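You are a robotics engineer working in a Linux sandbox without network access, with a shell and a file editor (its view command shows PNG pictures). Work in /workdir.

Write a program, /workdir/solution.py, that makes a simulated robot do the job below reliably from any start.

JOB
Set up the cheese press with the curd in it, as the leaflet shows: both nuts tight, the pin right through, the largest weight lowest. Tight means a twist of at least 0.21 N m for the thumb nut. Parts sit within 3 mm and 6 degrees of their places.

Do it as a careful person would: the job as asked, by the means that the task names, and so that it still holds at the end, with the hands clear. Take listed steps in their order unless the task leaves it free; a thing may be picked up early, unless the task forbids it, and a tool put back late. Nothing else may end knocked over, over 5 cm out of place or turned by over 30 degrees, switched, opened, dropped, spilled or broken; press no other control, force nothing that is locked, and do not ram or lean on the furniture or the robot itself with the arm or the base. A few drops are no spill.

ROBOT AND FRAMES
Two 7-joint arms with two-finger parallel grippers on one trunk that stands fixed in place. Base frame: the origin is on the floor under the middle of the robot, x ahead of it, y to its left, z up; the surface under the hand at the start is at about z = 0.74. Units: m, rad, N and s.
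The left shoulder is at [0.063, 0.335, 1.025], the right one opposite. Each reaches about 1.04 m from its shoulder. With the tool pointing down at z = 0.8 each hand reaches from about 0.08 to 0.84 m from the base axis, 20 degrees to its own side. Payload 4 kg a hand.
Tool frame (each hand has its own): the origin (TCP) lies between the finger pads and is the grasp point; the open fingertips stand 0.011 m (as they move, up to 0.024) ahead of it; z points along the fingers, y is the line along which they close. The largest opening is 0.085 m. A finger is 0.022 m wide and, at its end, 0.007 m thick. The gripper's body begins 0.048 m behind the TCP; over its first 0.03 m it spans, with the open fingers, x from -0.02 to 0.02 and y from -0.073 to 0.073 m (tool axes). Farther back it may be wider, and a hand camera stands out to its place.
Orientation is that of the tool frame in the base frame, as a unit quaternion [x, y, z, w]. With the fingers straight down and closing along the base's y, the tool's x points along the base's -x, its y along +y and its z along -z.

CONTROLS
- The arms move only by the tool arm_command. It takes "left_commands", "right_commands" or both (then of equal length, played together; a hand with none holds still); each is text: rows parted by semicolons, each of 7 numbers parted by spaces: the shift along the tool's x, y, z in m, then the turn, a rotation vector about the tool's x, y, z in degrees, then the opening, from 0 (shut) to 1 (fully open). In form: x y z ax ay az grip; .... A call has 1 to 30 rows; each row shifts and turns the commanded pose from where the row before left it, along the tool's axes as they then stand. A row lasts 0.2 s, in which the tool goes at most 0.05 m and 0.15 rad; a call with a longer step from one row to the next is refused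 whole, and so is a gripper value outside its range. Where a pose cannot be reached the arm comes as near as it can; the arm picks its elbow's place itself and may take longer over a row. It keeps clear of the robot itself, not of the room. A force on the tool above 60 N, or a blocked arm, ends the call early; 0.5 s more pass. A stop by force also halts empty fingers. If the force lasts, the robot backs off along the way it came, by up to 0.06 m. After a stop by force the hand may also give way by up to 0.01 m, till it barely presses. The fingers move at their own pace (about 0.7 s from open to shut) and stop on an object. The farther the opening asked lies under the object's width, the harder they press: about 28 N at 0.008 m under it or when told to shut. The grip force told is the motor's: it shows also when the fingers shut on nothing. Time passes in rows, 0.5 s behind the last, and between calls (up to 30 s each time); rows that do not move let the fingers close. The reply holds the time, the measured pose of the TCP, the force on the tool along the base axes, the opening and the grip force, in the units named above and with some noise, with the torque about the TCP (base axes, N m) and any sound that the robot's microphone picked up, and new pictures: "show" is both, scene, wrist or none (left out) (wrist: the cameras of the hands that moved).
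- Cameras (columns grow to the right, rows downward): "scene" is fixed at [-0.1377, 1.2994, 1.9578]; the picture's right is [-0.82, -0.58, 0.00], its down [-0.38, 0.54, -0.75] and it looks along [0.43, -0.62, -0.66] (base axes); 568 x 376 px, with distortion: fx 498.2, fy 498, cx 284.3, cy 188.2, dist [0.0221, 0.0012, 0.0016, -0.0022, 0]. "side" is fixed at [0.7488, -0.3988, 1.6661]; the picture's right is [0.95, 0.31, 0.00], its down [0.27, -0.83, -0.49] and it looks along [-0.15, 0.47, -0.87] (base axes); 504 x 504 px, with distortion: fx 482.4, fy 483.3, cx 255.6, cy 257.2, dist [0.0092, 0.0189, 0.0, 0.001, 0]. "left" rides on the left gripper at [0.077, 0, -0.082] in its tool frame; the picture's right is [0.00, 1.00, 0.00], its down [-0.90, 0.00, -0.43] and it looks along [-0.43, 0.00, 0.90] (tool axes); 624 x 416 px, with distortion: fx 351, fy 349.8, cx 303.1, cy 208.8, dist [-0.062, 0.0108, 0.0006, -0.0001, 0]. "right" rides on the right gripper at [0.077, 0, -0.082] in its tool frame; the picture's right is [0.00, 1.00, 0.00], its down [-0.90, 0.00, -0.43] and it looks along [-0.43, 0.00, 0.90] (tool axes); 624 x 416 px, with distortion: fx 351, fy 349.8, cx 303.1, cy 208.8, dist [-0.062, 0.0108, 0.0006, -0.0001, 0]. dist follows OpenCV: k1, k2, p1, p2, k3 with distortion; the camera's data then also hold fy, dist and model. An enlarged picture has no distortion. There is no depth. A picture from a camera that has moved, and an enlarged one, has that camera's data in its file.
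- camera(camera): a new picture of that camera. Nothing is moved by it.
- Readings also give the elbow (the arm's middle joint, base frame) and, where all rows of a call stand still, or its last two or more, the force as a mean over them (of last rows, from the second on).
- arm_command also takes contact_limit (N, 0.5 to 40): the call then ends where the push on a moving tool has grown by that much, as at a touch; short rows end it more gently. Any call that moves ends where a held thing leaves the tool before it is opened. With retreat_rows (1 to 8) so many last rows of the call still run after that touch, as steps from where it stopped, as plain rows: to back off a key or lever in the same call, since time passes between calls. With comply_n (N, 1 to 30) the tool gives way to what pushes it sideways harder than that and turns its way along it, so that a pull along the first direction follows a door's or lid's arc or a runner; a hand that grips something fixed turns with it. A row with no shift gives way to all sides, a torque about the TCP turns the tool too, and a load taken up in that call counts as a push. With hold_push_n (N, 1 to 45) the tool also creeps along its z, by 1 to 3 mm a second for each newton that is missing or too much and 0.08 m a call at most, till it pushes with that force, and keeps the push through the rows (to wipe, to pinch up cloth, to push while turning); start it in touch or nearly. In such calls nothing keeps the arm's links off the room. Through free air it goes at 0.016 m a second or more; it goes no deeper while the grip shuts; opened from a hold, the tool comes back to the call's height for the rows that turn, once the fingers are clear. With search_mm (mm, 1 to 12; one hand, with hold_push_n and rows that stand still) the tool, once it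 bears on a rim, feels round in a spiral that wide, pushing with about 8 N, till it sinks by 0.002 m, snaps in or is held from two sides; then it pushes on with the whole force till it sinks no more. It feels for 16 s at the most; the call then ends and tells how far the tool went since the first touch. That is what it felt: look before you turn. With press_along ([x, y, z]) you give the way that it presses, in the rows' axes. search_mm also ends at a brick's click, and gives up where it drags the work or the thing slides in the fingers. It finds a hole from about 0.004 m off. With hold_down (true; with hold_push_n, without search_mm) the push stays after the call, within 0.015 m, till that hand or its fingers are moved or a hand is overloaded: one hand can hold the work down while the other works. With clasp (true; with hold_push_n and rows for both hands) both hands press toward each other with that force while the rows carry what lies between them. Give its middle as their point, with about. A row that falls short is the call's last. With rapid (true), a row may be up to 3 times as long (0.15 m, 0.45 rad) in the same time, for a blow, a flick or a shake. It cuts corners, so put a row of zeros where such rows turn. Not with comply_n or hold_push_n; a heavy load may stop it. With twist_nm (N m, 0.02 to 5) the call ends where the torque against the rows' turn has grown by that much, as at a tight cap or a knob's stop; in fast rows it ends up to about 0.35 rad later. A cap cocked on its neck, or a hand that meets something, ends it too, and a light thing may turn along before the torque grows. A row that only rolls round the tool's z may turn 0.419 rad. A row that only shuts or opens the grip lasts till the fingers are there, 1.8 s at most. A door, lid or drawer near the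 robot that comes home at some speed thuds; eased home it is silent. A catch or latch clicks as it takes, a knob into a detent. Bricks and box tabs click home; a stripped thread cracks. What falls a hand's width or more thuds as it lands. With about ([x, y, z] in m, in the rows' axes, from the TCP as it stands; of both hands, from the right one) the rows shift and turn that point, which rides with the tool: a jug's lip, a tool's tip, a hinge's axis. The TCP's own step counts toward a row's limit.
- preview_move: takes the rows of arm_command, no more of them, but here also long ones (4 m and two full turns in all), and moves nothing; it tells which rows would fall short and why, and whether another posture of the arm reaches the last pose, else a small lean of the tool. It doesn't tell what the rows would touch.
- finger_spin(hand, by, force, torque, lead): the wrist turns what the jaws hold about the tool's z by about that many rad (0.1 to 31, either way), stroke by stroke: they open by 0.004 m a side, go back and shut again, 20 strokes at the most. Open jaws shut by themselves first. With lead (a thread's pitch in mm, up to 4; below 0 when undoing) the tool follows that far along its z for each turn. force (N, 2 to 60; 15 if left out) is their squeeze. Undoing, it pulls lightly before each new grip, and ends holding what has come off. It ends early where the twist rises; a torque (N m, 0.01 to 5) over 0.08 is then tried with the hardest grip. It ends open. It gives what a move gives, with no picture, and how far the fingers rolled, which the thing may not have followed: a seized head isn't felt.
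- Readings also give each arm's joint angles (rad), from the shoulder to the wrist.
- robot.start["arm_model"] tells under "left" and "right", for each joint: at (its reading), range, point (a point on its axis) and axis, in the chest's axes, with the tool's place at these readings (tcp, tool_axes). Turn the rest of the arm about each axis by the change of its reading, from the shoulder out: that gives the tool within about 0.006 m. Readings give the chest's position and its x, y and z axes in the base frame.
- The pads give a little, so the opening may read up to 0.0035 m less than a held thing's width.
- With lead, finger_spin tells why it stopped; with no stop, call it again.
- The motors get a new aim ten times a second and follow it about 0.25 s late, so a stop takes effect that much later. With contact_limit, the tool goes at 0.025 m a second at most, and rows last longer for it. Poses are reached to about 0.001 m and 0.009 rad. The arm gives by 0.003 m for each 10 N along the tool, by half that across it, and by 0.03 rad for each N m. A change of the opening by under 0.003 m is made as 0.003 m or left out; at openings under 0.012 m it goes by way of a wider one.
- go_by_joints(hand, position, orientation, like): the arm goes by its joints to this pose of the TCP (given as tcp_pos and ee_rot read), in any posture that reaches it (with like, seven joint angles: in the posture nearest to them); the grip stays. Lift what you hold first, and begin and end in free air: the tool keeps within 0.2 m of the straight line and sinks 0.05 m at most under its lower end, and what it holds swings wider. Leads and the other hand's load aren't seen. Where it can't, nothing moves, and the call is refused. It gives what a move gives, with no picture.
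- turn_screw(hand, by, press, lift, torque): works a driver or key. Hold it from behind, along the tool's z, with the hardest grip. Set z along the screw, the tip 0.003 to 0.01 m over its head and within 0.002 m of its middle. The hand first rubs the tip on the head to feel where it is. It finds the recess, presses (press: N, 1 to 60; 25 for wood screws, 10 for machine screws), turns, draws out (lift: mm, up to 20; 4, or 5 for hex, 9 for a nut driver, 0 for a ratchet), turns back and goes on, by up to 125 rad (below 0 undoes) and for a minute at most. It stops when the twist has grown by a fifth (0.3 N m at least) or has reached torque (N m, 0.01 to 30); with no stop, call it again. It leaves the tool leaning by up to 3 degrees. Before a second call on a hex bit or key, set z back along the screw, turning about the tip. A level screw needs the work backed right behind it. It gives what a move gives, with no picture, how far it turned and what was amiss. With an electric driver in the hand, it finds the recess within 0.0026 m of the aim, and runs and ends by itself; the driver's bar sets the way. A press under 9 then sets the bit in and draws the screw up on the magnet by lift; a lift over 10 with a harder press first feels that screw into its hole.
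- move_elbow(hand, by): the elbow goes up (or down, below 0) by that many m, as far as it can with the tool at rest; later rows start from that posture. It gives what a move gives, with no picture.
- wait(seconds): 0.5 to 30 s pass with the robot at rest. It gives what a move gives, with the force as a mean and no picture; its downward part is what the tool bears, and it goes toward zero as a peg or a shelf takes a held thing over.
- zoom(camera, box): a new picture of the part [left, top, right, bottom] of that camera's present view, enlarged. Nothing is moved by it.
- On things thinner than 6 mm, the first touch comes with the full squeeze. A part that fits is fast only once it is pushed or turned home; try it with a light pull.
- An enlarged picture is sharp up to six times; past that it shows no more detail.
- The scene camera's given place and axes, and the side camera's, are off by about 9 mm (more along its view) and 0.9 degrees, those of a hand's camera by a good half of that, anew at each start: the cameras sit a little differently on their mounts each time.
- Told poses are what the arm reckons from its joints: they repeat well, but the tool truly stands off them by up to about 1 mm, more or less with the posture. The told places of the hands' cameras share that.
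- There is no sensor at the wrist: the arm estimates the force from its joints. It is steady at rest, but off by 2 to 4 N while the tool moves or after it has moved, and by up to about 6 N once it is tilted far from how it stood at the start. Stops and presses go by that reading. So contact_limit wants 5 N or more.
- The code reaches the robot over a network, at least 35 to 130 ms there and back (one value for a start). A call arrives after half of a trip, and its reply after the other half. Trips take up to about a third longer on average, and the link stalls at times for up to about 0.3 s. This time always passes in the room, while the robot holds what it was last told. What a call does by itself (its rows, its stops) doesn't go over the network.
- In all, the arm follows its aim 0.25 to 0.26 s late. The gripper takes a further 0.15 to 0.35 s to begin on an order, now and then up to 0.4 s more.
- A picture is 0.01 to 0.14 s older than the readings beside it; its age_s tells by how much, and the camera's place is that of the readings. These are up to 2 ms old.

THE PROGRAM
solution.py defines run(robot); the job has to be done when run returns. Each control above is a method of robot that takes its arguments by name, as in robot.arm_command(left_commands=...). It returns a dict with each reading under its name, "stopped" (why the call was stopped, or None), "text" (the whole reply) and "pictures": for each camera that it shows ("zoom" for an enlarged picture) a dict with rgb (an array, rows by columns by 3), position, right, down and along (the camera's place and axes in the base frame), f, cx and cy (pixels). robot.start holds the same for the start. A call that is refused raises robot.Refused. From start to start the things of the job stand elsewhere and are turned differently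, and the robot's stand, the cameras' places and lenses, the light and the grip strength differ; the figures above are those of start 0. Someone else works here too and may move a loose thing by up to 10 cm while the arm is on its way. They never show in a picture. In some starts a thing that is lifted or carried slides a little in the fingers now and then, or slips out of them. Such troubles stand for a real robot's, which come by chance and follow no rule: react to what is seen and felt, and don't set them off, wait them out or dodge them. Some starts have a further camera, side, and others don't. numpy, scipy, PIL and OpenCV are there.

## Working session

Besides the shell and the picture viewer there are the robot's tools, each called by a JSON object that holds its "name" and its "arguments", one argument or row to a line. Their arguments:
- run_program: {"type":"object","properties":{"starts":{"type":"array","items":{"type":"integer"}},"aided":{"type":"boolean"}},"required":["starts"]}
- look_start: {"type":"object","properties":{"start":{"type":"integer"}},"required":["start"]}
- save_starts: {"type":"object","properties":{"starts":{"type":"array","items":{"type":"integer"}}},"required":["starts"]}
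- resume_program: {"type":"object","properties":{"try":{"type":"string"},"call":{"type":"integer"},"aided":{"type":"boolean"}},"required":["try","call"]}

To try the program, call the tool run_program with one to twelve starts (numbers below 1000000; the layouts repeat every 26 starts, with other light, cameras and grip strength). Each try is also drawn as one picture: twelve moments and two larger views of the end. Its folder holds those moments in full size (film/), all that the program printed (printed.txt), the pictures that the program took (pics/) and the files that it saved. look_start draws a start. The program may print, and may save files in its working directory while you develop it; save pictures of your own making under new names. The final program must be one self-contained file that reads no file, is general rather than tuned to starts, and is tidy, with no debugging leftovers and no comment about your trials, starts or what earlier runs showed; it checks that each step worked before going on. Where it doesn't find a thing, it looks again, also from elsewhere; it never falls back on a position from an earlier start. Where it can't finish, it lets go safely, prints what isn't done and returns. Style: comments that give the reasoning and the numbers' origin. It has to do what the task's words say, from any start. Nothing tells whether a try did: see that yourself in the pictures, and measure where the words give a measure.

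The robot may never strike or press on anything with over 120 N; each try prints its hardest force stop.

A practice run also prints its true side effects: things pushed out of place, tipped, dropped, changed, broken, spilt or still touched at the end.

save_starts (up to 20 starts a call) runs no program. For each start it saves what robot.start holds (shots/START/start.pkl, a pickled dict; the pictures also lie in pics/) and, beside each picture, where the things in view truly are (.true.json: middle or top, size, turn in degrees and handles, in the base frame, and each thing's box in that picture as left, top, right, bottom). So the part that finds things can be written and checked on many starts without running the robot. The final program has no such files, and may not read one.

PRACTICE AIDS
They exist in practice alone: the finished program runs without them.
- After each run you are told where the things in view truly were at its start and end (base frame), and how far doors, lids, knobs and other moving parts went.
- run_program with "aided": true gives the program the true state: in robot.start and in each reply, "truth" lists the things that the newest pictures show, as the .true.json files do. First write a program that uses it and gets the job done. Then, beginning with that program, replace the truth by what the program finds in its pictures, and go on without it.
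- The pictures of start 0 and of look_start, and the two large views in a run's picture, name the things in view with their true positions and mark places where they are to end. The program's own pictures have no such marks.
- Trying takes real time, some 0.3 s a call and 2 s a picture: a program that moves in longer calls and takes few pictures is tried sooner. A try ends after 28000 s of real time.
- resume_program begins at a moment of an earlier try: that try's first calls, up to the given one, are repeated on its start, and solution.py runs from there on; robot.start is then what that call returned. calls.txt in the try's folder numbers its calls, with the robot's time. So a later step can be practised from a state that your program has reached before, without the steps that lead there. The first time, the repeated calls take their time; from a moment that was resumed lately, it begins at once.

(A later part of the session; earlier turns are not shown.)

```bash
cd /workdir; cat src/30_vision.py
```

```text
# ---------------------------------------------------------------- pictures

def in_sight(eye, points, things, margin):
    """Which points are not hidden from an eye by things that are thickened by a margin."""
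    seen = np.ones(len(points), bool)
    rays = unit(points - eye)
    for shape, pose in things:
        toward = apply(pose, shape.middle) - eye
        near = seen & (np.linalg.norm(np.cross(rays, toward), axis=1) < np.linalg.norm(shape.half) + 3 * MM)
        if near.any():
            back = inverse(pose)
            seen[near] = ~shape.hides(apply(back, eye), apply(back, points[near]), -margin)
    return seen


class View:
    """One picture, freed of distortion, with the pose of its camera and the edges found in it."""

    BINS = 8  # directions into which edges are sorted for a search

    def __init__(self, picture, pose):
        self.pose, self.back, self.eye = pose, inverse(pose), pose[:3, 3]
        self.f = float(picture["f"])
        self.centre = np.array([picture["cx"], picture["cy"]], float) - PIXEL_CENTRE
        rgb = np.ascontiguousarray(picture["rgb"])
        if picture.get("dist") is not None:
            def matrix(fy):
                return np.array([[self.f, 0, self.centre[0]], [0, fy, self.centre[1]], [0, 0, 1]])

            rgb = cv2.undistort(rgb, matrix(picture.get("fy", self.f)), np.array(picture["dist"], float),
                                None, matrix(self.f))
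        self.rgb = rgb
        self.size = np.array(rgb.shape[1::-1])
        self.screens = []  # (shape, pose) of things that hide a part of the picture

    def project(self, points):
        local = apply(self.back, points)
        return self.centre + self.f * local[..., :2] / np.maximum(local[..., 2:], 1e-3)

    def onto(self, pixels, height):
        """Where the rays of these pixels meet a level plane."""
        rays = np.c_[(pixels - self.centre) / self.f, np.ones(len(pixels))] @ self.pose[:3, :3].T
        return self.eye + rays * (height - self.eye[2]) / np.minimum(rays[:, 2:], -1e-3)

    def inside(self, pixels, border=3):
        return ((pixels >= border) & (pixels <= self.size - 1 - border)).all(-1)

    def shows(self, points, others=(), margin=0.3 * MM):
        """Which points are in the picture and not behind the hand or one of the other things."""
        return self.inside(self.project(points)) & in_sight(self.eye, points, [*self.screens, *others], margin)

    def edgels(self):
        """Places (to a fraction of a pixel), normal angles and strengths of the colour edges."""
        smooth = cv2.GaussianBlur(self.rgb.astype(np.float32), (0, 0), 0.9)
        gx, gy = (cv2.Scharr(smooth, -1, *order, scale=1 / 32) for order in ((1, 0), (0, 1)))
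        xx, yy, xy = (gx * gx).sum(2), (gy * gy).sum(2), (gx * gy).sum(2)
        strength = np.sqrt((xx + yy + np.hypot(xx - yy, 2 * xy)) / 2)
        angle = np.arctan2(2 * xy, xx - yy) / 2
        nx, ny = np.cos(angle), np.sin(angle)
        u, v = np.meshgrid(*(np.arange(n, dtype=np.float32) for n in self.size))
        ahead, behind = (cv2.remap(strength, u + k * nx, v + k * ny, cv2.INTER_LINEAR) for k in (1, -1))
        # The median strength is that of grain and noise; a real edge stands well above it.
        ridge = (strength > max(2.5, 3.5 * np.median(strength))) & (strength >= ahead) & (strength > behind)
        a, b, s = ahead[ridge], behind[ridge], strength[ridge]
        offset = (a - b) / (2 * (2 * s - a - b))
        return np.c_[u[ridge] + offset * nx[ridge], v[ridge] + offset * ny[ridge]], angle[ridge], s

    @staticmethod
    def key(pixels, angles):
        """Search key in which 10 degrees between two edges count like 1.4 pixels."""
        return np.c_[pixels, 4 * np.cos(2 * angles), 4 * np.sin(2 * angles)]

    def tree(self):
        return cKDTree(self.key(*self.edgels[:2]))

    def distances(self):
        """For each direction, every pixel's distance from the nearest edge that runs that way."""
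        places, angles, _ = self.edgels
        cells = np.clip(np.rint(places).astype(int), 0, self.size - 1)
        maps = []
        for k in range(self.BINS):
            empty = np.ones(self.rgb.shape[:2], np.uint8)
            chosen = cells[np.abs(wrap(angles - k * math.pi / self.BINS, math.pi)) < math.pi / self.BINS]
            empty[chosen[:, 1], chosen[:, 0]] = 0
            maps.append(np.pad(cv2.distanceTransform(empty, cv2.DIST_L2, 5)[1:-1, 1:-1], 1, constant_values=99))
        return np.array(maps)


def outline(view, shape, pose, others=()):
    """The shape's visible edge points, their pixels and the angles of their normals in the picture."""
    eye = apply(inverse(pose), view.eye)
    points, tangents = shape.edges(eye)
    keep = ~shape.hides(eye, points, 0.35 * MM)
    points, tangents = apply(pose, points[keep]), tangents[keep] @ pose[:3, :3].T
    keep = view.shows(points, others)
    points, tangents = points[keep], tangents[keep]
    pixels = view.project(points)
    along = view.project(points + 1e-4 * tangents) - pixels
    return points, pixels, np.arctan2(along[:, 0], -along[:, 1])


class Freedom:
    """The ways in which a pose may differ from a guess: shifts along and turns about given axes."""

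    def __init__(self, shifts, turns=(), pivot=(0, 0, 0)):
        """shifts and turns are vectors as long as the largest difference expected; pivot is in the part."""
        self.shifts = np.array([*shifts, *(0 * X for _ in turns)], float)
        self.turns = np.array([*(0 * X for _ in shifts), *turns], float)
        self.pivot = np.array(pivot, float)

    def moved(self, pose, amounts):
        return shifted(turned(pose, amounts @ self.turns, apply(pose, self.pivot)), amounts @ self.shifts)

    def flow(self, view, pose, points):
        """How each point's pixel moves with each freedom: points x 2 x freedoms."""
        arms = points - apply(pose, self.pivot)
        steps = self.shifts + np.cross(self.turns, arms[:, None])
        return (view.project(points[:, None] + 1e-3 * steps) - view.project(points)[:, None]).transpose(0, 2, 1) * 1e3


def search(sights, pose, freedom, others=(), keep=3):
    """Try a grid over the whole freedom and return the few poses that lie best on the pictures' edges."""
    outlines = [(view, *outline(view, shape, pose, others)) for view, shape in sights]
    share = min(1.0, 260 / max(1, sum(len(points) for _, points, _, _ in outlines)))  # a sample of the points will do
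    data = []
    for view, points, pixels, angles in outlines:
        pick = np.linspace(0, len(points) - 1, int(len(points) * share)).astype(int)
        if len(pick):
            bins = np.rint(angles[pick] * View.BINS / math.pi).astype(int) % View.BINS
            data.append((view, pixels[pick], bins, freedom.flow(view, pose, points[pick])))
    if not data:
        return []
    reach = np.sqrt(np.mean(np.concatenate([(flow ** 2).sum(1) for *_, flow in data]), 0))

    def scores(amounts, tolerance):
        total = np.zeros(len(amounts))
        for view, pixels, bins, flow in data:
            u, v = (np.clip(np.rint(pixels[:, k] + amounts @ flow[:, k].T), 0, view.size[k] - 1).astype(np.int32)
                    for k in (0, 1))
            total += np.maximum(1 - view.distances[bins, v, u] / tolerance, 0).sum(1)
        return total

    def grid(axes):
        return np.stack(np.meshgrid(*axes, indexing="ij"), -1).reshape(-1, len(axes))

    step = 1.5
    while np.prod(2 * np.ceil(reach / step) + 1) > 12000:
        step *= 1.15
    amounts = grid([np.linspace(-1, 1, 2 * int(math.ceil(r / step)) + 1) for r in reach])
    score = scores(amounts, 1.5 + step)
    found = []
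    for _ in range(4 * keep):
        best, size = amounts[np.argmax(score)], step
        score[(np.abs((amounts - best) * reach) < 1.6 * step).all(1)] = -1
        while size > 0.8:
            size /= 1.6
            near = best + grid([[0, -1, 1]] * len(reach)) * size / np.maximum(reach, size)
            best = near[np.argmax(scores(near, 1.5 + size))]
        found.append(best)
    found = np.array(found)
    return [freedom.moved(pose, best) for best in found[np.argsort(-scores(found, 2.0))[:keep]]]


def matches(view, pixels, angles):
    """Offsets along the normals to the nearest edges that run the same way, and the distances to them."""
    far, index = view.tree.query(view.key(pixels, angles))
    normals = np.c_[np.cos(angles), np.sin(angles)]
    return ((view.edgels[0][index] - pixels) * normals).sum(1), far, normals


Fit = collections.namedtuple("Fit", "pose support seen")


def refine(sights, pose, freedom, others=(), tolerances=(4, 3, 2, 1.5, 1.2, 1.2)):
    """Pull the outline onto the nearest edges. The support is the share of it that then lies on one."""
    total = np.zeros(len(freedom.shifts))
    support, seen = 0.0, 0
    for tolerance in tolerances:
        # A weak pull toward the guess keeps in place what the pictures leave open.
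        normal, right = np.eye(len(total)) * 0.5, -0.5 * total
        support, seen = 0.0, 0
        for view, shape in sights:
            points, pixels, angles = outline(view, shape, pose, others)
            if not len(points) or not len(view.edgels[0]):
                continue
            offsets, far, normals = matches(view, pixels, angles)
            # The shapes are true to about a third of a millimetre, which in a close picture is several pixels.
            slack = max(1.0, 0.33 * MM * view.f / np.linalg.norm(points[0] - view.eye))
            reach = max(tolerance, 1.2 * slack)
            weights = (far < reach + 2) / (1 + (2 * offsets / reach) ** 2) ** 2
            slopes = np.einsum("nk,nkf->nf", normals, freedom.flow(view, pose, points))
            normal += slopes.T @ (slopes * weights[:, None])
            right += slopes.T @ (offsets * weights)
            support += np.sum((far < slack + 2) * np.clip(1.5 - np.abs(offsets) / slack, 0, 1))
            seen += len(points)
        amounts = np.linalg.solve(normal, right)
        total += amounts
        pose = freedom.moved(pose, amounts)
    return Fit(pose, support / max(seen, 1), seen)


def locate(sights, pose, freedom, others=(), keep=3):
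    """The pose within the freedom that the pictures support best; sights are pairs of view and shape."""
    fits = [refine(sights, start, freedom, others) for start in search(sights, pose, freedom, others, keep)]
    return max(fits, key=lambda fit: fit.support * math.sqrt(fit.seen), default=Fit(pose, 0.0, 0))


def unexplained(view, known):
    """A copy of a picture without the edges of the hand, of known things and of what the leaflet shows."""
    pixels, angles, strengths = view.edgels
    places = view.onto(pixels, TABLE)
    printed = [(shape, pose) for shape, pose in known if shape is SHAPES["leaflet"]]
    keep = view.shows(places, (), 2.5 * MM) & in_sight(view.eye, places, printed, 10 * MM)
    for shape, pose in known:
        points, *edges = outline(view, shape, pose)
        if len(points):
            reach = 1.5 + 1.5 * MM * view.f / np.linalg.norm(points[0] - view.eye)
            keep &= cKDTree(view.key(*edges)).query(view.key(pixels, angles), distance_upper_bound=reach)[0] > reach
    rest = copy.copy(view)
    for derived in ("tree", "distances"):
        vars(rest).pop(derived, None)
    rest.edgels = pixels[keep], angles[keep], strengths[keep]
    return rest


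def rate(views, shape, pose, others):
    """How well pictures support a pose. Those from far apart disagree by a millimetre or two, so each may shift it."""
    fits = [refine([(view, shape)], pose, Freedom([X * MM, Y * MM]), others, (2, 1.5, 1.2)) for view in views]
    seen = sum(fit.seen for fit in fits)
    return Fit(pose, sum(fit.support * fit.seen for fit in fits) / (seen + 60), seen)


def best_of(fits):
    return max(fits, key=lambda fit: fit.support, default=Fit(None, 0.0, 0))


def red_spot(views):
    """Where on the table the pin's head is. Nothing else has more red in it than green and blue together."""
    places = []
    for view in views:
        red, green, blue = cv2.split(cv2.GaussianBlur(view.rgb.astype(np.float32), (0, 0), 1.2))
        _, _, stats, centres = cv2.connectedComponentsWithStats((red > 1.05 * (green + blue + 20)).astype(np.uint8))
        places += [(size, view.onto(centre[None], TABLE + 12 * MM)[0]) for size, centre in zip(stats[1:, 4], centres[1:])]
    # The leaflet shows it too, but smaller and in a different place from each eye.
    return max((place for size, place in places if size > 15), default=None,
               key=lambda place: sum(size for size, other in places if np.linalg.norm(other - place) < 0.02))


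def votes(views, shape, rest, area, any_turn, count):
    """Poses within an area of the table for which the most edges vote.

    rest is the thing's pose as it lies anywhere. Every piece of edge in a picture is taken in turn
    for every level edge of the shape, which gives the thing's turn and place.
    """
    cell, turns = 3 * MM, 1 if any_turn else 120
    rest = shifted(rest, -apply(rest, shape.middle) * [1, 1, 0])
    eye = apply(inverse(rest), Z * (TABLE + 0.44))
    points, tangents = shape.edges(eye)
    keep = ~shape.hides(eye, points, 0.35 * MM) & (np.abs(tangents @ rest[2, :3]) < 0.5)
    points, tangents = apply(rest, points[keep]), tangents[keep] @ rest[:3, :3].T
    if any_turn:  # one point stands for each ring
        rings = np.rint(np.c_[np.hypot(points[:, 0], points[:, 1]), points[:, 2]] / (0.5 * MM))
        pick = np.unique(rings, axis=0, return_index=True)[1]
    else:
        pick = np.linspace(0, len(points) - 1, 80).astype(int)
    low = np.array(area[0])
    size = (turns, *np.ceil((area[1] - low) / cell).astype(int))
    ballots = []
    for view in views:
        pixels, angles, _ = (values[view.edgels[2] > 9] for values in view.edgels)  # wood grain is weaker
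        ahead = pixels + np.c_[-np.sin(angles), np.cos(angles)]
        for point, tangent in zip(points[pick], tangents[pick]):
            places = view.onto(pixels, point[2])
            along = view.onto(ahead, point[2]) - places
            yaws = np.arctan2(along[:, 1], along[:, 0]) - math.atan2(tangent[1], tangent[0])
            for yaw in (yaws, yaws + math.pi):
                arm = np.exp(1j * yaw) * complex(*point[:2])
                cells = np.c_[np.rint(yaw * turns / (2 * math.pi)) % turns,
                              (places[:, :2] - np.c_[arm.real, arm.imag] - low) // cell].astype(int)
                ballots.append(np.ravel_multi_index(cells[((cells >= 0) & (cells < size)).all(1)].T, size))
    tally = np.bincount(np.concatenate(ballots), minlength=np.prod(size)).reshape(size).astype(np.float32)
    tally = ndimage.gaussian_filter(tally, (0.6, 0.7, 0.7), mode=("wrap", "constant", "constant"), truncate=2)
    best, best_turn = tally.max(0), tally.argmax(0)
    peaks = np.argwhere((best == ndimage.maximum_filter(best, 7)) & (best > 0))
    peaks = peaks[np.argsort(-best[tuple(peaks.T)])[:count]]
    return [level([*(low + (peak + 0.5) * cell), 0], best_turn[tuple(peak)] * 2 * math.pi / turns) @ rest
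            for peak in peaks]
```

```bash
cd /workdir; cat src/40_hand.py src/50_plan.py
```

```text
# ---------------------------------------------------------------- hands

OPEN = 85 * MM
UPPER_ARM, FOREARM, WRIST = 0.421, 0.314, 0.31  # from the arm model; WRIST is from the wrist's centre to the TCP
LONGEST_STRETCH = 0.724  # shoulder to wrist; 11 mm short of the straight arm
LARGEST_BEND = 112 * DEG  # the wrist bends 117 degrees
LARGEST_ROLL = 160 * DEG  # the last joint turns 175 degrees either way

Posture = collections.namedtuple("Posture", "stretch heading lean elbow bend roll")


class Trouble(Exception):
    """A step did not go as it should."""


def fingertip(width):
    """How far the fingertips stand ahead of the TCP: the pads swing on links of 57 mm."""
    return math.sqrt((57.15 * MM) ** 2 - (width / 2 - 4.9 * MM) ** 2) - 32.5 * MM


@functools.lru_cache(maxsize=None)
def hand_shape(opening, margin, whole=True):
    """The hand in its tool frame at an opening in mm, or only what stands before its own camera.

    The margin thickens all but the pads, whose place is known best.
    """
    shape = Shape(5)
    half, tip = opening / 2, fingertip(opening * MM) / MM

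    def block(xs, ys, zs):
        shape.box(*((min(span) - margin, max(span) + margin) for span in (xs, ys, zs)))

    # The linkage widens from just behind the pad to its knuckle.
    heel, knuckle = np.array([half + 32, tip - 40]), np.array([63 + opening / 7.5, -58 - opening / 4])
    for side in (-1, 1):
        shape.box((-11, 11), (side * half, side * (half + 7.5)), (tip - 38, tip))
        shape.box((-8, 8), (side * (half + 7), side * (half + 13.5)), (tip - 38, tip - 5))
        block((-14, 14), (side * (half + margin), side * (half + 22)), (tip - 50, tip - 34))
        for k in range(3):
            z = (heel + (knuckle - heel) * k / 3)[1]
            y = max((heel + (knuckle - heel) * (k + 1) / 3)[0], heel[0])
            block((-19, 19), (side * (half * (2 - k) / 3 + margin), side * y), (-100, z))
    block((-30, 30), (-42, 42), (-100, -48))  # palm
    if whole:
        block((-38, 38), (-38, 38), (-200, -100))  # wrist
        block((-54, -30), (-20, 20), (-122, -83))  # plug
        block((38, 99), (-16, 16), (-124, -80))  # camera on its stalk
        block((34, 77), (-48, 48), (-171, -137))  # bar on the wrist
    return shape


def pad_edges():
    """The edges of the open pads that the hand's own camera sees sharply (mm, tool frame)."""
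    shape = Shape(0.5)
    for side in (-1, 1):
        def at(x, y, z):
            return x, side * (42.55 + y), 10 + z

        shape.box((-11, 11), (side * 42.55, side * 49.55), (-27, 7), edges=False)
        for y in (0.98, 6.05):
            shape.line(at(12.1, y, -36), at(12.1, y, -5))
        shape.line(at(12.1, 1.5, -37.8), at(12.1, 7, -37.8)).line(at(9.5, 1.5, -0.66), at(9.5, 7, -0.66))
        shape.line(at(-11, 0, -35), at(-11, 0, -5)).line(at(-7, -0.13, 0), at(7, -0.13, 0))
    return shape


def pointing(along, heading):
    """Orientation of a tool along a direction: leaned there from straight down with its x at a heading."""
    axis = np.cross(-Z, along)
    lean = spin(axis * math.atan2(np.linalg.norm(axis), -along[2]) / max(np.linalg.norm(axis), 1e-9))
    return lean @ spin(Z * heading) @ np.diag([1.0, -1.0, -1.0])


def camera_pose(picture):
    u, _, vt = np.linalg.svd(np.c_[picture["right"], picture["down"], picture["along"]])
    return frame(picture["position"], u @ vt)


class Hand:
    """One arm with its gripper and its camera."""

    def __init__(self, robot, side):
        self.robot, self.side = robot, side
        self.note(robot.start)
        model = robot.start["arm_model"][side]
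        chest = frame(robot.start["chest position"], np.array(robot.start["chest axes"]).T)
        self.shoulder = apply(chest, [*model["point"][0][:2], model["point"][1][2]])
        self.heading_sign = np.sign(model["axis"][0][2])  # the arms are mirror images
        self.roll_sign = np.sign(np.dot(model["axis"][6], model["tool_axes"][2]))
        outward = np.sign(self.shoulder[1])
        self.home = frame(self.shoulder + (0.38, outward * 0.21, 0.03), pointing(-Z, outward * 0.4))  # out of the way
        self.lens = robot.start["pictures"][side]
        self.picture_size = np.array(self.lens["rgb"].shape[1::-1])
        self.told_mount = inverse(self.pose) @ camera_pose(self.lens)
        self.mount = self.told_mount
        self.opening = min(self.width, OPEN)  # what the fingers were last told
        self.load = None  # shape and pose in the tool frame of what they hold
        self.hold = self.origin = None  # how they took it, and from where

    def note(self, reply):
        def reading(name):
            return np.array(reply[f"{self.side}_{name}"], float)

        self.reply = reply
        self.pose = frame(reading("tcp_pos"), Rotation.from_quat(reading("ee_rot")).as_matrix())
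        self.force, self.torque = reading("ft_force"), reading("wrist_torque")
        self.width, self.squeeze = float(reading("gripper_width")), float(reading("grasp_force"))
        self.joints = reading("joint angles")

    def holding(self):
        """Empty fingers reach the opening asked without any force, or press on each other."""
        return self.squeeze > 0.8 and self.width > MM

    # ------------------------------------------------------------ reach

    def posture(self, pose):
        """What a tool pose asks of this arm with its elbow up.

        heading is that of the wrist from the shoulder and lean that of the upper arm from the vertical.
        The roll is zero with the camera on the side away from the shoulder.
        """
        along = pose[:3, 2]
        reach = pose[:3, 3] - WRIST * along - self.shoulder
        stretch, heading = np.linalg.norm(reach), math.atan2(reach[1], reach[0])
        rise = math.asin(reach[2] / stretch)
        at_shoulder, at_wrist = (math.acos(np.clip((a * a + stretch ** 2 - b * b) / (2 * a * stretch), -1, 1))
                                 for a, b in ((UPPER_ARM, FOREARM), (FOREARM, UPPER_ARM)))
        forearm = spin(Z * heading) @ [math.cos(rise - at_wrist), 0, math.sin(rise - at_wrist)]
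        return Posture(stretch, heading, math.pi / 2 - rise - at_shoulder, at_shoulder + at_wrist,
                       math.acos(forearm @ along), yaw_of(pointing(along, heading).T @ pose[:3, :3]))

    def strain(self, pose):
        """What a pose costs this arm; infinite where it is out of reach.

        With the upper arm upright the first and third joints line up, and the shoulder may flip over.
        """
        stretch, _, lean, _, bend, roll = self.posture(pose)
        if not 0.31 < stretch < LONGEST_STRETCH or lean < 5 * DEG or bend > LARGEST_BEND or abs(roll) > LARGEST_ROLL:
            return math.inf
        excess = [(stretch - 0.69) / 0.02, (0.38 - stretch) / 0.03, (20 * DEG - lean) / (10 * DEG),
                  (abs(roll) - 120 * DEG) / (30 * DEG)]
        return float(np.sum(np.maximum(excess, 0) ** 2))

    def between(self, start, goal):
        """The tool's pose at a share of the way; it swings round the side on which the last joint can follow."""
        change = goal[:3, :3] @ start[:3, :3].T
        swing = math.atan2(change[1, 0] - change[0, 1], change[0, 0] + change[1, 1])
        if abs(swing) > 20 * DEG:
            joint = self.roll_sign * self.joints[6]
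            before, after = self.posture(start), self.posture(goal)
            roll = before.roll
            if gap(start, self.pose) < 0.3 and abs(roll) > 130 * DEG:
                roll = joint + wrap(roll - joint)
            expected = after.heading - before.heading - (after.roll - roll)
            swing = expected + wrap(swing - expected)
        rest = turn_of(start[:3, :3].T @ spin(-Z * swing) @ goal[:3, :3])

        def at(share):
            return frame(start[:3, 3] + share * (goal[:3, 3] - start[:3, 3]),
                         spin(Z * swing * share) @ start[:3, :3] @ spin(rest * share))

        return at, abs(swing) + np.linalg.norm(rest)

    # ------------------------------------------------------------ moves

    def play(self, items, start=None, **options):
        """Send a row for each pose or opening; tell why the robot stopped, if it did.

        Rows are steps from the arm's last aim. Reckoned from where the tool truly is, they make up for
        what it fell short; reckoned from the last aim, given as start, they keep a push as it is.
        """
        rows, last = [], self.pose if start is None else start
        for item in items:
            pose, self.opening = (item, self.opening) if np.ndim(item) else (last, item)
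            step, last = inverse(last) @ pose, pose
            rows.append(" ".join(f"{v:.6f}" for v in (*step[:3, 3], *turn_of(step) / DEG, self.opening / OPEN)))
        for first in range(0, len(rows), 30):
            self.note(self.robot.arm_command(**{f"{self.side}_commands": "; ".join(rows[first:first + 30])}, **options))
            if self.load and not self.holding():
                raise Trouble(f"the {self.side} hand lost what it held")
            if self.reply["stopped"]:
                break
        return self.reply["stopped"]

    def move(self, *goals, step=0.04, **options):
        """Go through poses in rows of at most step; a last still row lets the lagging arm catch up."""
        poses = [self.pose]
        for goal in goals:
            at, angle = self.between(poses[-1], goal)
            count = math.ceil(max(gap(poses[-1], goal) / step, angle / 0.14, 1))
            poses += [at((k + 1) / count) for k in range(count)]
        return self.play(poses[1:] + poses[-1:], **options)

    def unwind(self, goal):
        """Go to a pose in free air by the joints, ending with the elbow up and the shoulder untwisted."""
        _, heading, lean, elbow, bend, roll = self.posture(goal)
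        like = [self.heading_sign * heading, lean, 0, elbow, 0, bend, self.roll_sign * roll]
        self.note(self.robot.go_by_joints(hand=self.side, position=goal[:3, 3].tolist(), like=[float(v) for v in like],
                                          orientation=Rotation.from_matrix(goal[:3, :3]).as_quat().tolist()))

    def settle(self, goal, within=0.4 * MM, points=((0, 0, 0),)):
        """Friction leaves the joints up to a millimetre short; asking again for the rest makes that up.

        What counts is how far some points of the tool frame stand off across the tool.
        """
        for _ in range(4):
            if np.linalg.norm((apply(inverse(goal) @ self.pose, points) - points)[:, :2], axis=1).max() < within:
                break
            self.move(goal)

    def grip(self, opening):
        """A row that only moves the fingers lasts until they are there."""
        self.play([min(max(opening, 0), OPEN)])

    # ------------------------------------------------------------ camera

    def fingers(self):
        return hand_shape(round(self.width / MM), 1, False)

    def view(self, picture):
        view = View(picture, self.pose @ self.mount)
        view.screens.append((self.fingers(), self.pose))
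        return view

    def pixels(self, tool, points):
        """Where points would show in the plain picture from a tool pose, and their pixels per metre."""
        local = apply(inverse(tool @ self.mount), points)
        scale = self.lens["f"] / np.maximum(local[:, 2:], 0.02)
        return [self.lens["cx"], self.lens["cy"]] + local[:, :2] * scale, scale

    def picture(self):
        return self.view(self.robot.camera(camera=self.side)["pictures"][self.side])

    def enlarged(self, box):
        return self.robot.zoom(camera=self.side, box=[int(v) for v in box])["pictures"]["zoom"]

    def look(self, points, margin):
        """A picture enlarged on these points and a margin round them."""
        pixels, scale = self.pixels(self.pose, points)
        size = self.picture_size
        low, high = np.clip([(pixels - margin * scale).min(0), (pixels + margin * scale).max(0)], 0, size)
        span = size * max(((high - low) / size).max(), 1 / 6)
        corner = np.clip((low + high - span) / 2, 0, size - span)
        return self.view(self.enlarged([*corner, *(corner + span)]))

    def calibrate(self):
        """The camera sits some millimetres off its told place; the open pads in its picture show how."""
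        if self.width < OPEN - MM:
            self.grip(OPEN)
        size = np.tile(self.picture_size, 2)
        boxes = [(0.06, 0.615, 0.445, 1), (0.53, 0.615, 0.915, 1)]
        sights = [(View(self.enlarged(size * box), self.told_mount), pad_edges()) for box in boxes]
        fit = locate(sights, np.eye(4), Freedom(np.eye(3) * 14 * MM), keep=5)
        fit = refine(sights, fit.pose, Freedom(np.eye(3) * 2 * MM, np.eye(3) * 0.02), (), (8, 6, 4, 3, 2, 2, 1.5, 1, 1))
        self.mount = inverse(fit.pose) @ self.told_mount
        return fit.support > 0.6
# ---------------------------------------------------------------- choosing a grip

TABLE_TOP = (Shape().box((300, 1200), (-750, 750), (-30, 0), edges=False), level(Z * TABLE))
OVER_POSTS = TABLE + 0.15  # a carried part has to clear the studs, which end 5 mm lower
LARGEST_LEAN = 56 * DEG  # beyond this the wrist comes down to the table

Grip = collections.namedtuple("Grip", "hand hold held take put cost")  # held: the part in the tool frame


def pinch(hold, spot, lean, side, floors=()):
    """The tool's pose in the part's frame, as deep as the fingertips may go.

    floors holds further pairs of a direction in the part's frame and how far they may pass the spot that way.
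    """
    along = spin(hold.line * lean) @ hold.down
    across = np.cross(hold.line, along)
    if along @ hold.down > 0.3:
        floors = [(hold.down, hold.dip), *floors]

    def past(aside):
        def corner(down):  # how much lower than its middle the lowest corner of a fingertip is
            return 11 * MM * abs(across @ down) + (hold.opening / 2 + 7.5 * MM) * abs(hold.line @ down)

        return min(12 * MM, *((dip - aside * (across @ down) - corner(down)) / max(along @ down, 0.3)
                              for down, dip in floors))

    reach = min(abs(across @ hold.down) * 14 * MM, hold.aside)
    aside = max(np.linspace(-reach, reach, 7), key=lambda aside: past(aside) - 0.1 * abs(aside))
    origin = spot + (past(aside) - fingertip(hold.width)) * along + aside * across
    return frame(origin, np.c_[side * across, side * hold.line, along])


def footings(shape, poses):
    """Poses of a part, grouped by what is down for them: that way in its frame, and how far it reaches that way."""
    groups = [poses] if upright(poses[0]) else [[pose] for pose in poses]
    return [(group, -group[0][2, :3], (shape.wires @ -group[0][2, :3]).max()) for group in groups]


def alike(name, pose):
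    """Poses of a part that cannot be told from this one; for a lying round part, those with y level."""
    if name not in ROUND:
        return [pose]
    if abs(pose[2, 2]) > 0.9:
        return [pose @ level(0, turn) for turn in np.arange(24) * 15 * DEG]
    return [pose @ level(0, math.atan2(-pose[2, 1], -pose[2, 0]) + turn) for turn in (0, math.pi)]


def crowding(tool, opening, others):
    """What it costs to bring the open hand to a pose from above; infinite where it would touch something."""
    shape = hand_shape(round(opening / MM), 2)
    if clearance(shape, tool, others, 2 * MM) < 1.2 * MM:
        return math.inf
    # Lifted a little, the hand is clear of what lies under it and only its neighbours count.
    return 3 * (1 - clearance(shape, shifted(tool, 8 * MM * Z), others, 7 * MM) / (7 * MM)) ** 2


def best_grip(hands, name, others, start, goals, seated, limit=math.inf):
    """The hand and grip that take a part from where it lies to one of some poses at the least cost."""
    part, shape = PARTS[name], SHAPES[name]
    ways = [(hold, *way) for hold in part.holds[:1 if seated else None]
            for way in itertools.product(enumerate(hold.spots), hold.leans, hold.sides)]
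    options = []
    for feet, (hold, (rank, spot), lean, side) in itertools.product(
            itertools.product(footings(shape, alike(name, start)), footings(shape, goals)), ways):
        if min(down @ spin(hold.line * lean) @ hold.down for _, down, _ in feet) < math.cos(LARGEST_LEAN):
            continue
        # The fingertips stay 2.3 mm over what the part stands on, both before and after.
        tool = pinch(hold, spot, lean, side, [(down, reach - spot @ down - 2.3 * MM) for _, down, reach in feet])
        handicap = 0.4 * rank + part.holds.index(hold)
        for hand in hands:
            ends = [[(pose, *effort(hand, pose @ tool, way_out(part, pose, onto_seat))) for pose in poses]
                    for (poses, _, _), onto_seat in zip(feet, (False, seated))]
            takes, puts = ([end for end in side if end[1] < math.inf] for side in ends)
            for (take, take_cost, take_roll), (put, put_cost, put_roll) in itertools.product(takes, puts):
                cost = take_cost + put_cost + handicap + 0.25 * (take_roll - put_roll) ** 2
                options.append((cost, hand, hold, tool, take, put))

    known = {}

    def crowded(pose, hold, tool, back=0 * Z):
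        key = (id(pose), id(tool), back.any())
        if key not in known:
            known[key] = crowding(shifted(pose @ tool, back), hold.opening, [*others, (shape, shifted(pose, back))])
        return known[key]

    best = Grip(None, None, None, None, None, limit)
    for cost, hand, hold, tool, take, put in sorted(options, key=lambda option: option[0]):
        if cost >= best.cost:
            break
        cost += crowded(take, hold, tool)
        if cost < best.cost:
            cost += crowded(put, hold, tool, -put[:3, :3] @ part.way * part.early * seated)
        if cost < best.cost:
            best = Grip(hand, hold, inverse(tool), take, put, cost)
    return best


def way_out(part, pose, seated):
    """The shift from a part's place to the farthest point of its way there."""
    if not seated:
        return 0.07 * Z
    back = -pose[:3, :3] @ part.way * (part.depth + 0.01)
    return back + Z * max(OVER_POSTS - pose[2, 3] - back[2], 0.015)


def effort(hand, tool, rise):
    """What a tool pose and the way to it cost an arm, and the roll that it asks."""
    if tool[2, 2] > -math.cos(LARGEST_LEAN):
        return math.inf, 0
    # With the camera on the upper side it looks down on the work and stays clear of the table.
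    lean = math.acos(min(1.0, -tool[2, 2])) * (1 if tool[2, 0] > -0.01 else 1.4)
    cost = (lean / (20 * DEG)) ** 2 + max(hand.strain(tool), hand.strain(shifted(tool, rise)))
    return cost, hand.posture(tool).roll
```

```bash
cd /workdir; cat src/60_bench.py src/65_nuts.py
```

```text
# ---------------------------------------------------------------- the bench

AREA = ((0.28, -0.7), (1.15, 0.75))  # what of the table the arms can reach or come near
# Large things are sought first, since their edges would mislead the search for small ones.
SOUGHT = ["base", "leaflet", "rail", "arm", "dish", "mould", "saucer", "curd", "follower", "holder", "large weight",
          "middle weight", "plunger", "first nut", "second nut", "small weight", "pin"]


def resting(name, turn=None, floor=TABLE):
    """The pose of a thing that lies turned on a level floor."""
    pose = frame(turn=turn)
    return shifted(pose, Z * (floor - apply(pose, SHAPES[name].wires)[:, 2].min()))


def lying(slope=0):
    """The turn that lays a round thing on its side, with its z rising by a slope in degrees."""
    return spin(Y * (90 - slope) * DEG)


# How else than upright a part may come to rest after a fall. The pin never stands.
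TUMBLES = {
    "mould": [lying()],
    "curd": [lying()],
    "follower": [lying(), lying(-45), lying(-90)],
    "rail": [spin(X * roll * DEG) for roll in (-90, -45, 45, 90)],
    "first nut": [lying(), lying(-90)],
    "second nut": [lying(), lying(-90)],
    "plunger": [lying(7), lying(-90)],
    "arm": [spin(X * roll * DEG) @ spin(Z * math.copysign(2.5, roll) * DEG) for roll in (-106, -50, 50, 106)],
    "pin": [lying(slope) for slope in (10, 20, -12)],
}


def usual_rest(name):
    """How a thing lies when it is laid out."""
    if name == "leaflet":
        return frame(Z * (TABLE + 11 * MM), spin(-Y * 55 * DEG))
    return resting(name, lying() if name == "pin" else None, TABLE + 5 * MM * (name == "curd"))  # on its saucer


def rests(name):
    """All ways in which a part may be lying: on the table, in its own stand, or on the base's board."""
    floors = [0, *{"curd": [5], "pin": [12.5]}.get(name, []), 20]
    turns = [usual_rest(name)[:3, :3], *TUMBLES.get(name, [])]
    return [[resting(name, turn, TABLE + floor * MM) for floor in floors] for turn in turns]


def sliding(name, pose, shift, turn):
    """The freedom of a thing that stands on something level; one that lies or leans may also rise and dip."""
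    shifts, turns = [X * shift, Y * shift], [] if name in ROUND and upright(pose) else [Z * turn]
    if name in PARTS and not upright(pose):
        shifts.append(Z * 3 * MM)
        turns.append(unit(np.cross(Z, pose[:3, 2])) * 6 * DEG)
    return Freedom(shifts, turns, SHAPES[name].middle)


class Bench:
    """The hands and what they know of the things on the table."""

    def __init__(self, robot):
        self.robot, self.hands = robot, [Hand(robot, side) for side in ("left", "right")]
        self.poses = {}  # of all things that are not in a hand
        self.places = {}  # where those were last that are lost
        self.press = ["base"]  # what is put together so far and moves as one
        self.offsets = itertools.cycle([0 * X, 0.06 * (X + Y), 0.06 * (X - Y)])

    def others(self, *but):
        return [(SHAPES[name], pose) for name, pose in self.poses.items() if name not in but]

    # ------------------------------------------------------------ getting about

    def room(self, hand, tool, enough, floor=0.0):
        """How near the hand and its load would come to anything, or to a floor above the table."""
        others = [(TABLE_TOP[0], shifted(TABLE_TOP[1], floor * Z)), *self.others()]
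        least = clearance(hand_shape(round(hand.width / MM), 0), tool, others, enough)
        return min(least, clearance(hand.load[0], tool @ hand.load[1], others, enough)) if hand.load else least

    def travel(self, hand, goal):
        """Go to a pose straight up, across and straight down, no higher than it takes to pass everything."""
        margin = 18 * MM
        at, angle = hand.between(hand.pose, goal)
        count = math.ceil(max(gap(hand.pose, goal) / (0.028 if hand.load else 0.035), angle / 0.13, 1))
        poses = [at(k / count) for k in range(count + 1)]
        heights = np.array([pose[2, 3] for pose in poses])
        if hand.load:  # it is carried low, so that it cannot fall far
            heights[:] = heights.min()
        for k, pose in enumerate(poses):
            # What the empty hand is going for may have been moved, so it stays over the tallest loose thing.
            floor = 60 * MM * (not hand.load and min(gap(pose, hand.pose), gap(pose, goal)) > 0.08)
            while (room := self.room(hand, shifted(pose, Z * (heights[k] - pose[2, 3])), margin, floor)) < margin:
                heights[k] += max(margin - room, 8 * MM)
        heights = ndimage.maximum_filter1d(heights, 3)
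        heights = np.minimum(np.maximum.accumulate(heights), np.maximum.accumulate(heights[::-1])[::-1])  # no dips
        stopped = hand.move(*(shifted(pose, Z * (height - pose[2, 3])) for pose, height in zip(poses, heights)), goal,
                            step=0.048)
        trace("joints", "", hand, goal)
        if stopped or gap(hand.pose, goal) > 6 * MM:
            raise Trouble(f"the {hand.side} hand did not get through: {stopped or 'it fell short'}")

    def park(self, hand):
        if gap(hand.pose, hand.home) > 0.02:
            self.travel(hand, hand.home)

    def untwist(self, hand):
        """A leaning move may flip the wrist over, and later poses would then lie outside its joints' range."""
        if hand.joints[5] < 0:
            self.use(hand)
            # With the tool nearly in line with the forearm, high over the table, it hardly swings in flipping back.
            straight = frame(hand.shoulder + (0.64, 0, 0.1), pointing(spin(Y * 40 * DEG) @ X, 0))
            with contextlib.suppress(Trouble, self.robot.Refused):
                self.travel(hand, straight)
                hand.unwind(straight)

    def use(self, hand):
        """One arm works at a time."""
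        for other in self.hands:
            if other is not hand:
                self.park(other)

    def vantage(self, hand, tool, marks):
        """A pose, turned like a tool pose, from which the camera sees most of some points close up."""
        best, best_score = None, -math.inf
        for distance, pitch, side in itertools.product((0.165, 0.2, 0.25, 0.3), (19, 10, 28), (0, -14, 14)):
            ray = unit([-math.tan(pitch * DEG), math.tan(side * DEG), 1])
            pose = frame(marks.mean(0) - tool[:3, :3] @ (hand.mount[:3, 3] + distance * ray), tool[:3, :3])
            handicap = distance + abs(pitch - 19) / 300 + abs(side) / 300
            if 1 - handicap < best_score or hand.strain(pose) == math.inf:
                continue
            screens = [*self.others(), (hand.fingers(), pose), *([(hand.load[0], pose @ hand.load[1])] if hand.load else [])]
            pixels = hand.pixels(pose, marks)[0]
            seen = in_sight(apply(pose, hand.mount[:3, 3]), marks + 3 * MM * Z, screens, MM)
            score = np.mean(seen & ((pixels > 20) & (pixels < hand.picture_size - 20)).all(1)) - handicap
            if score > best_score and self.room(hand, pose, 20 * MM) >= 20 * MM:
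                best, best_score = pose, score
        if best is None:
            raise Trouble(f"the {hand.side} camera has no place to look from")
        return best

    # ------------------------------------------------------------ finding things

    def overhead(self, hand, place, height, aim=0.0):
        """Bring the camera over a place, as nearly as is easy for the arm; aim raises the place in the picture."""
        def tool(pitch, rise):
            camera = frame(place + rise * np.array([math.tan(pitch), 0, 1]), spin(Y * (pitch + aim)) @ np.c_[-Y, -X, -Z])
            return camera @ inverse(hand.mount)

        self.use(hand)
        options = itertools.product(np.arange(-45, 26, 5) * DEG, height + np.arange(8) * 0.03)
        for option in sorted(options, key=lambda option: hand.strain(tool(*option)) + abs(option[0]) + 5 * option[1]):
            if hand.strain(tool(*option)) < math.inf and self.room(hand, tool(*option), 25 * MM) >= 25 * MM:
                return self.travel(hand, tool(*option))
        raise Trouble(f"the {hand.side} camera cannot get over the table there")

    def sweep(self):
        """Eight pictures from 0.44 m up cover the table so that each place shows in several.

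        Each sweep stands a little to the side of the last, to see behind things.
        """
        views, offset = [], next(self.offsets)
        for hand in self.hands:
            side = np.sign(hand.shoulder[1])
            for x, y in ((0.47, 0.43), (0.73, 0.43), (0.73, 0.14), (0.47, 0.14)):
                self.overhead(hand, np.array([x, side * y + 0.03, TABLE]) + offset, 0.44)
                views.append(hand.picture())
        return views

    def around(self, place, height, reach):
        """Three pictures of a place from different sides, far enough apart to tell heights."""
        hand = min(self.hands, key=lambda hand: np.linalg.norm(hand.shoulder[:2] - place[:2]))
        views = []
        for x, y in ((0, -1), (-1, 0), (0, 1)):
            self.overhead(hand, place + np.array([x, y, 0]) * height / 3.5, height, (10 + 14 * x) * DEG)
            views.append(hand.look(place[None], reach))
        return views

    def match(self, name, views, guess, shift=8 * MM):
        """The best fit of a thing to pictures near a guess."""
        shape, known = SHAPES[name], self.others(name)
        fit = locate([(view, shape) for view in views], guess, sliding(name, guess, shift, 3 * DEG), known, 2)
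        return rate(views, shape, fit.pose, known)

    def askew(self, name, views, guess):
        """The best fit near a guess for a part that may be propped up on something in any way."""
        shape, known = SHAPES[name], self.others(name)
        levers = np.sqrt(shape.half @ shape.half - shape.half ** 2)
        angles = np.minimum(14 * MM / levers, 22 * DEG)  # no corner moves by more than 14 mm
        fit = Fit(guess, 0.0, 0)
        for _ in range(2):
            turns = (fit.pose[:3, :3] * angles).T[:2 if name in ROUND else 3]
            free = Freedom([X * 6 * MM, Y * 6 * MM, Z * 10 * MM], turns, shape.middle)
            pose = locate([(view, shape) for view in views], fit.pose, free, known).pose
            fit = best_of([rate(views, shape, pose, known), fit])
        return fit

    def find(self, name, views, ways, place=None, reach=0.0, tries=10):
        """For each way of lying, given as some poses, a thing's best fit to pictures; near a place if there is one."""
        views = [unexplained(view, self.others(name)) for view in views]
        area = np.array(AREA if place is None else (place[:2] - reach, place[:2] + reach))
        if name == "pin" and (head := red_spot(views)) is not None:
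            area = np.array((head[:2] - 0.04, head[:2] + 0.04))
        if name == "leaflet":  # it stands behind the base
            area[0, 0] = self.poses["base"][0, 3] + 0.1
        fits = []
        for way in ways:
            guesses = [guess for rest in way
                       for guess in votes(views, SHAPES[name], rest, area, name in ROUND and upright(rest), tries)]
            if name == "pin":  # its head, which gets the most votes, looks the same from either end
                guesses += [turned(guess, Z * math.pi, apply(guess, -9 * MM * Z)) for guess in guesses]
            fits += [best_of(self.match(name, views, guess) for guess in guesses)] if guesses else []
        return fits

    def survey(self):
        """Find everything. What is plain to see comes first; once known, it no longer misleads the search."""
        views = self.sweep()
        for enough, tries in ((0.6, 5), (0.5, 10), (0.35, 25)):
            if enough < 0.6 and "base" not in self.poses:
                views += self.sweep()
            for name in SOUGHT:
                if name not in self.poses and (name != "leaflet" or "base" in self.poses):
                    fit = best_of(self.find(name, views, [[usual_rest(name)]], tries=tries))
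                    trace("survey", name, fit)
                    if fit.support > enough:
                        self.poses[name] = fit.pose
        if "base" not in self.poses:
            raise Trouble("the base is nowhere to be seen")
        # Whatever lies between the things is sure to be table.
        self.table = Delaunay(np.vstack([apply(pose, shape.wires)[:, :2] for shape, pose in self.others()]))

    def close_up(self, name, rough):
        """See from close by just how a part lies: flat, or askew on something else. Tell whether it is there."""
        shape = SHAPES[name]
        place, size = apply(rough, shape.middle), shape.half.max()
        views = self.around(place, 0.17 + size, 0.04 + size)
        flat = [self.match(name, views, fit.pose, 2 * MM) for fit in self.find(name, views, rests(name), place, 0.04, 3)]
        askew = [self.askew(name, views, pose) for pose in (rough, *(fit.pose for fit in flat))]
        for fit in flat + askew:
            trace("survey", name, fit)
        # More freedom always fits a little better. A wrong pose that hides a part of the outline may fit as well as
        # the true one, so what counts is the length that lies on edges beyond the third that does so by chance.
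        fit = max([*flat, *(fit._replace(support=fit.support - 0.08) for fit in askew)],
                  key=lambda fit: fit.seen * (fit.support - 0.33))
        for view in views:
            trace("measure", name, fit, rough, view, self.others(name))
        if fit.support < 0.45:  # a true fit has 0.55 to 0.9, one on the table's edge or on a like part up to 0.4
            return False
        self.poses[name] = fit.pose
        if gap(fit.pose, self.seat(name)) < 15 * MM:  # whether it is seated shows best in one picture with its seat
            with contextlib.suppress(Trouble):
                self.measure(PARTS[name].on, views, 6 * MM, 2 * DEG)
        return True

    def seek(self, name, place=None):
        """Find a part anew: round a place if there is one, else on the whole table."""
        for near in (place, None)[place is None:]:
            with contextlib.suppress(Trouble):
                views = self.sweep() if near is None else self.around(np.array([*near[:2], TABLE]), 0.36, 0.2)
                fits = [best_of(self.find(name, views, rests(name), near, 0.2, 6)), self.match(name, views, self.seat(name))]
                for fit in sorted(fits, key=lambda fit: -fit.support):
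                    trace("survey", name, fit)
                    if fit.support > 0.22 and self.close_up(name, fit.pose):
                        return
        raise Trouble(f"the {name} is nowhere to be seen")

    def seat(self, name):
        return self.poses[PARTS[name].on] @ PARTS[name].seat

    def refit(self, name, views, shift, turn=5 * DEG, extra=()):
        """A thing's pose as close pictures show it near where it should be, or None."""
        pose = self.poses[name]
        fit = locate([(view, SHAPES[name]) for view in views], pose, sliding(name, pose, shift, turn),
                     [*self.others(name), *extra])
        trace("measure", name, fit, pose, views[-1], [*self.others(name), *extra])
        return fit.pose if fit.support > 0.45 and fit.seen >= 25 else None

    def measure(self, name, *arguments):
        """Correct a thing's pose by close pictures."""
        pose = self.refit(name, *arguments)
        if pose is None:
            raise Trouble(f"the {name} is not where it was")
        self.put(name, pose)

    def put(self, name, pose):
        """Note where a thing is. The parts of the press move together, but the arm has play in its fork."""
        if name in self.press:
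            change = pose @ inverse(self.poses[name])
            moved = self.press[self.press.index(name) if name == "arm" else 0:]
            self.poses.update({other: change @ self.poses[other] for other in moved})
        self.poses[name] = pose
# ---------------------------------------------------------------- the nuts

PITCH = 1.25 * MM
TIGHT = 0.25  # N m; the 0.21 asked for with a margin
THREAD = 7 * MM  # a nut slips over its stud until it is this far over the rail


def strokes(bench, name):
    """The hand, its pose in the nut's frame and the span of turns in which it can work the nut best."""
    hold, seat = PARTS[name].holds[0], bench.seat(name)
    others, step = [TABLE_TOP, *bench.others(name)], 7.5 * DEG
    options = []
    for lean in hold.leans:
        tool = pinch(hold, hold.spots[0], lean, 1)
        poses = [seat @ level(0, k * step) @ tool for k in range(48)]
        crowded = np.array([crowding(pose, hold.opening, others) for pose in poses])
        for hand in bench.hands:
            costs = np.tile(crowded + [effort(hand, pose, 0.04 * Z)[0] for pose in poses], 2)
            for first, count in itertools.product(range(48), range(4, 25)):
                # Short strokes take longer, and so does bringing the other hand.
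                cost = costs[first:first + count + 1].max() + 32 / count + bool(lean) + (gap(hand.pose, seat) > 0.1)
                options.append((cost, hand, tool, first * step, count * step))
    cost, *best = min(options, key=lambda option: option[0])
    if cost == math.inf:
        raise Trouble(f"neither hand can turn the {name}")
    return best


def screw_down(bench, name):
    """Turn a nut down in strokes until the pads are forced over its corners.

    That takes about 0.013 N m for each newton of the grip, which has 20 N at least.
    """
    hand, tool, low, span = strokes(bench, name)
    hold, seat = PARTS[name].holds[0], bench.seat(name)
    trace("text", name, hand.side, 'lean %.0f span %.0f' % (math.acos(-tool[2, 2]) / DEG, span / DEG))
    # A row that only rolls the tool may turn three times as far as any other.
    stride = 0.41 if tool[2, 2] < -0.9999 else 0.14
    # A light push makes the thread catch. The firm one, about 10 N, keeps the loose base from turning along.
    shut, light, firm = hold.width - 12 * MM, 2.4 * MM, 8 * MM

    def at(turn, down=0.0):
        return shifted(seat, -down * Z) @ level(0, low + span - turn) @ tool

    def arc(start, end, down=0.0):
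        return [at(turn, down) for turn in np.linspace(start, end, math.ceil(abs(end - start) / stride) + 1)[1:]]

    def play(start, *items):
        if hand.play([*items, items[-1]], start):
            raise Trouble(f"turning the {name} was stopped: {hand.reply['stopped']}")

    bench.use(hand)
    hand.hold = hold
    hand.grip(hold.opening)
    bench.travel(hand, at(0, -25 * MM))
    hand.move(at(0), step=8 * MM)
    for _ in range(int((bench.poses[name][2, 3] - seat[2, 3] - 0.3 * MM) / PITCH * 2 * math.pi / span)):
        play(None, at(0), shut, at(0, light), *arc(0, span, light), hold.opening, at(span), *arc(span, 0))
    bench.poses[name] = seat
    # The head has eight flats, so the jaws widen by 2 mm every 45 degrees once it stands fast.
    turns = np.linspace(0, span, round(span / (12 * DEG)) + 1)
    slips, twists, tight = 0, [], False
    for _ in range(int(8 * math.pi / span)):
        play(None, at(0), shut, at(0, firm))
        if abs(hand.width - hold.width) > 4 * MM:
            raise Trouble(f"the {name} is not on its stud")
        widths, o = [hand.width], []
        for before, turn in zip(turns, turns[1:]):
            play(at(before, firm), *arc(before, turn, firm))
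            o.append(f'{hand.torque[2]:.2f}/{hand.width / MM:.1f}/{hand.force[2]:.0f}')
            twists.append(hand.torque[2])
            widths.append(hand.width)
            if hand.width - min(widths) > 0.6 * MM:  # two steps of the reading
                slips, widths = slips + 1, [hand.width]
            # The torque reading has an offset and scatters by 0.05 N m; the low readings tell the offset.
            twist = np.mean(sorted(twists)[-2:]) - np.percentile(twists, 30)
            tight = slips >= 2 and twist > TIGHT
            if tight:
                break
        trace("text", name, *o, f'sq {hand.squeeze:.0f} twist {twist:.2f} slips {slips}')
        play(at(turn, firm), at(turn, light), hold.opening, at(turn))
        if tight:
            return hand
        play(at(turn), *arc(turn, 0))
    raise Trouble(f"the {name} does not get tight")
```

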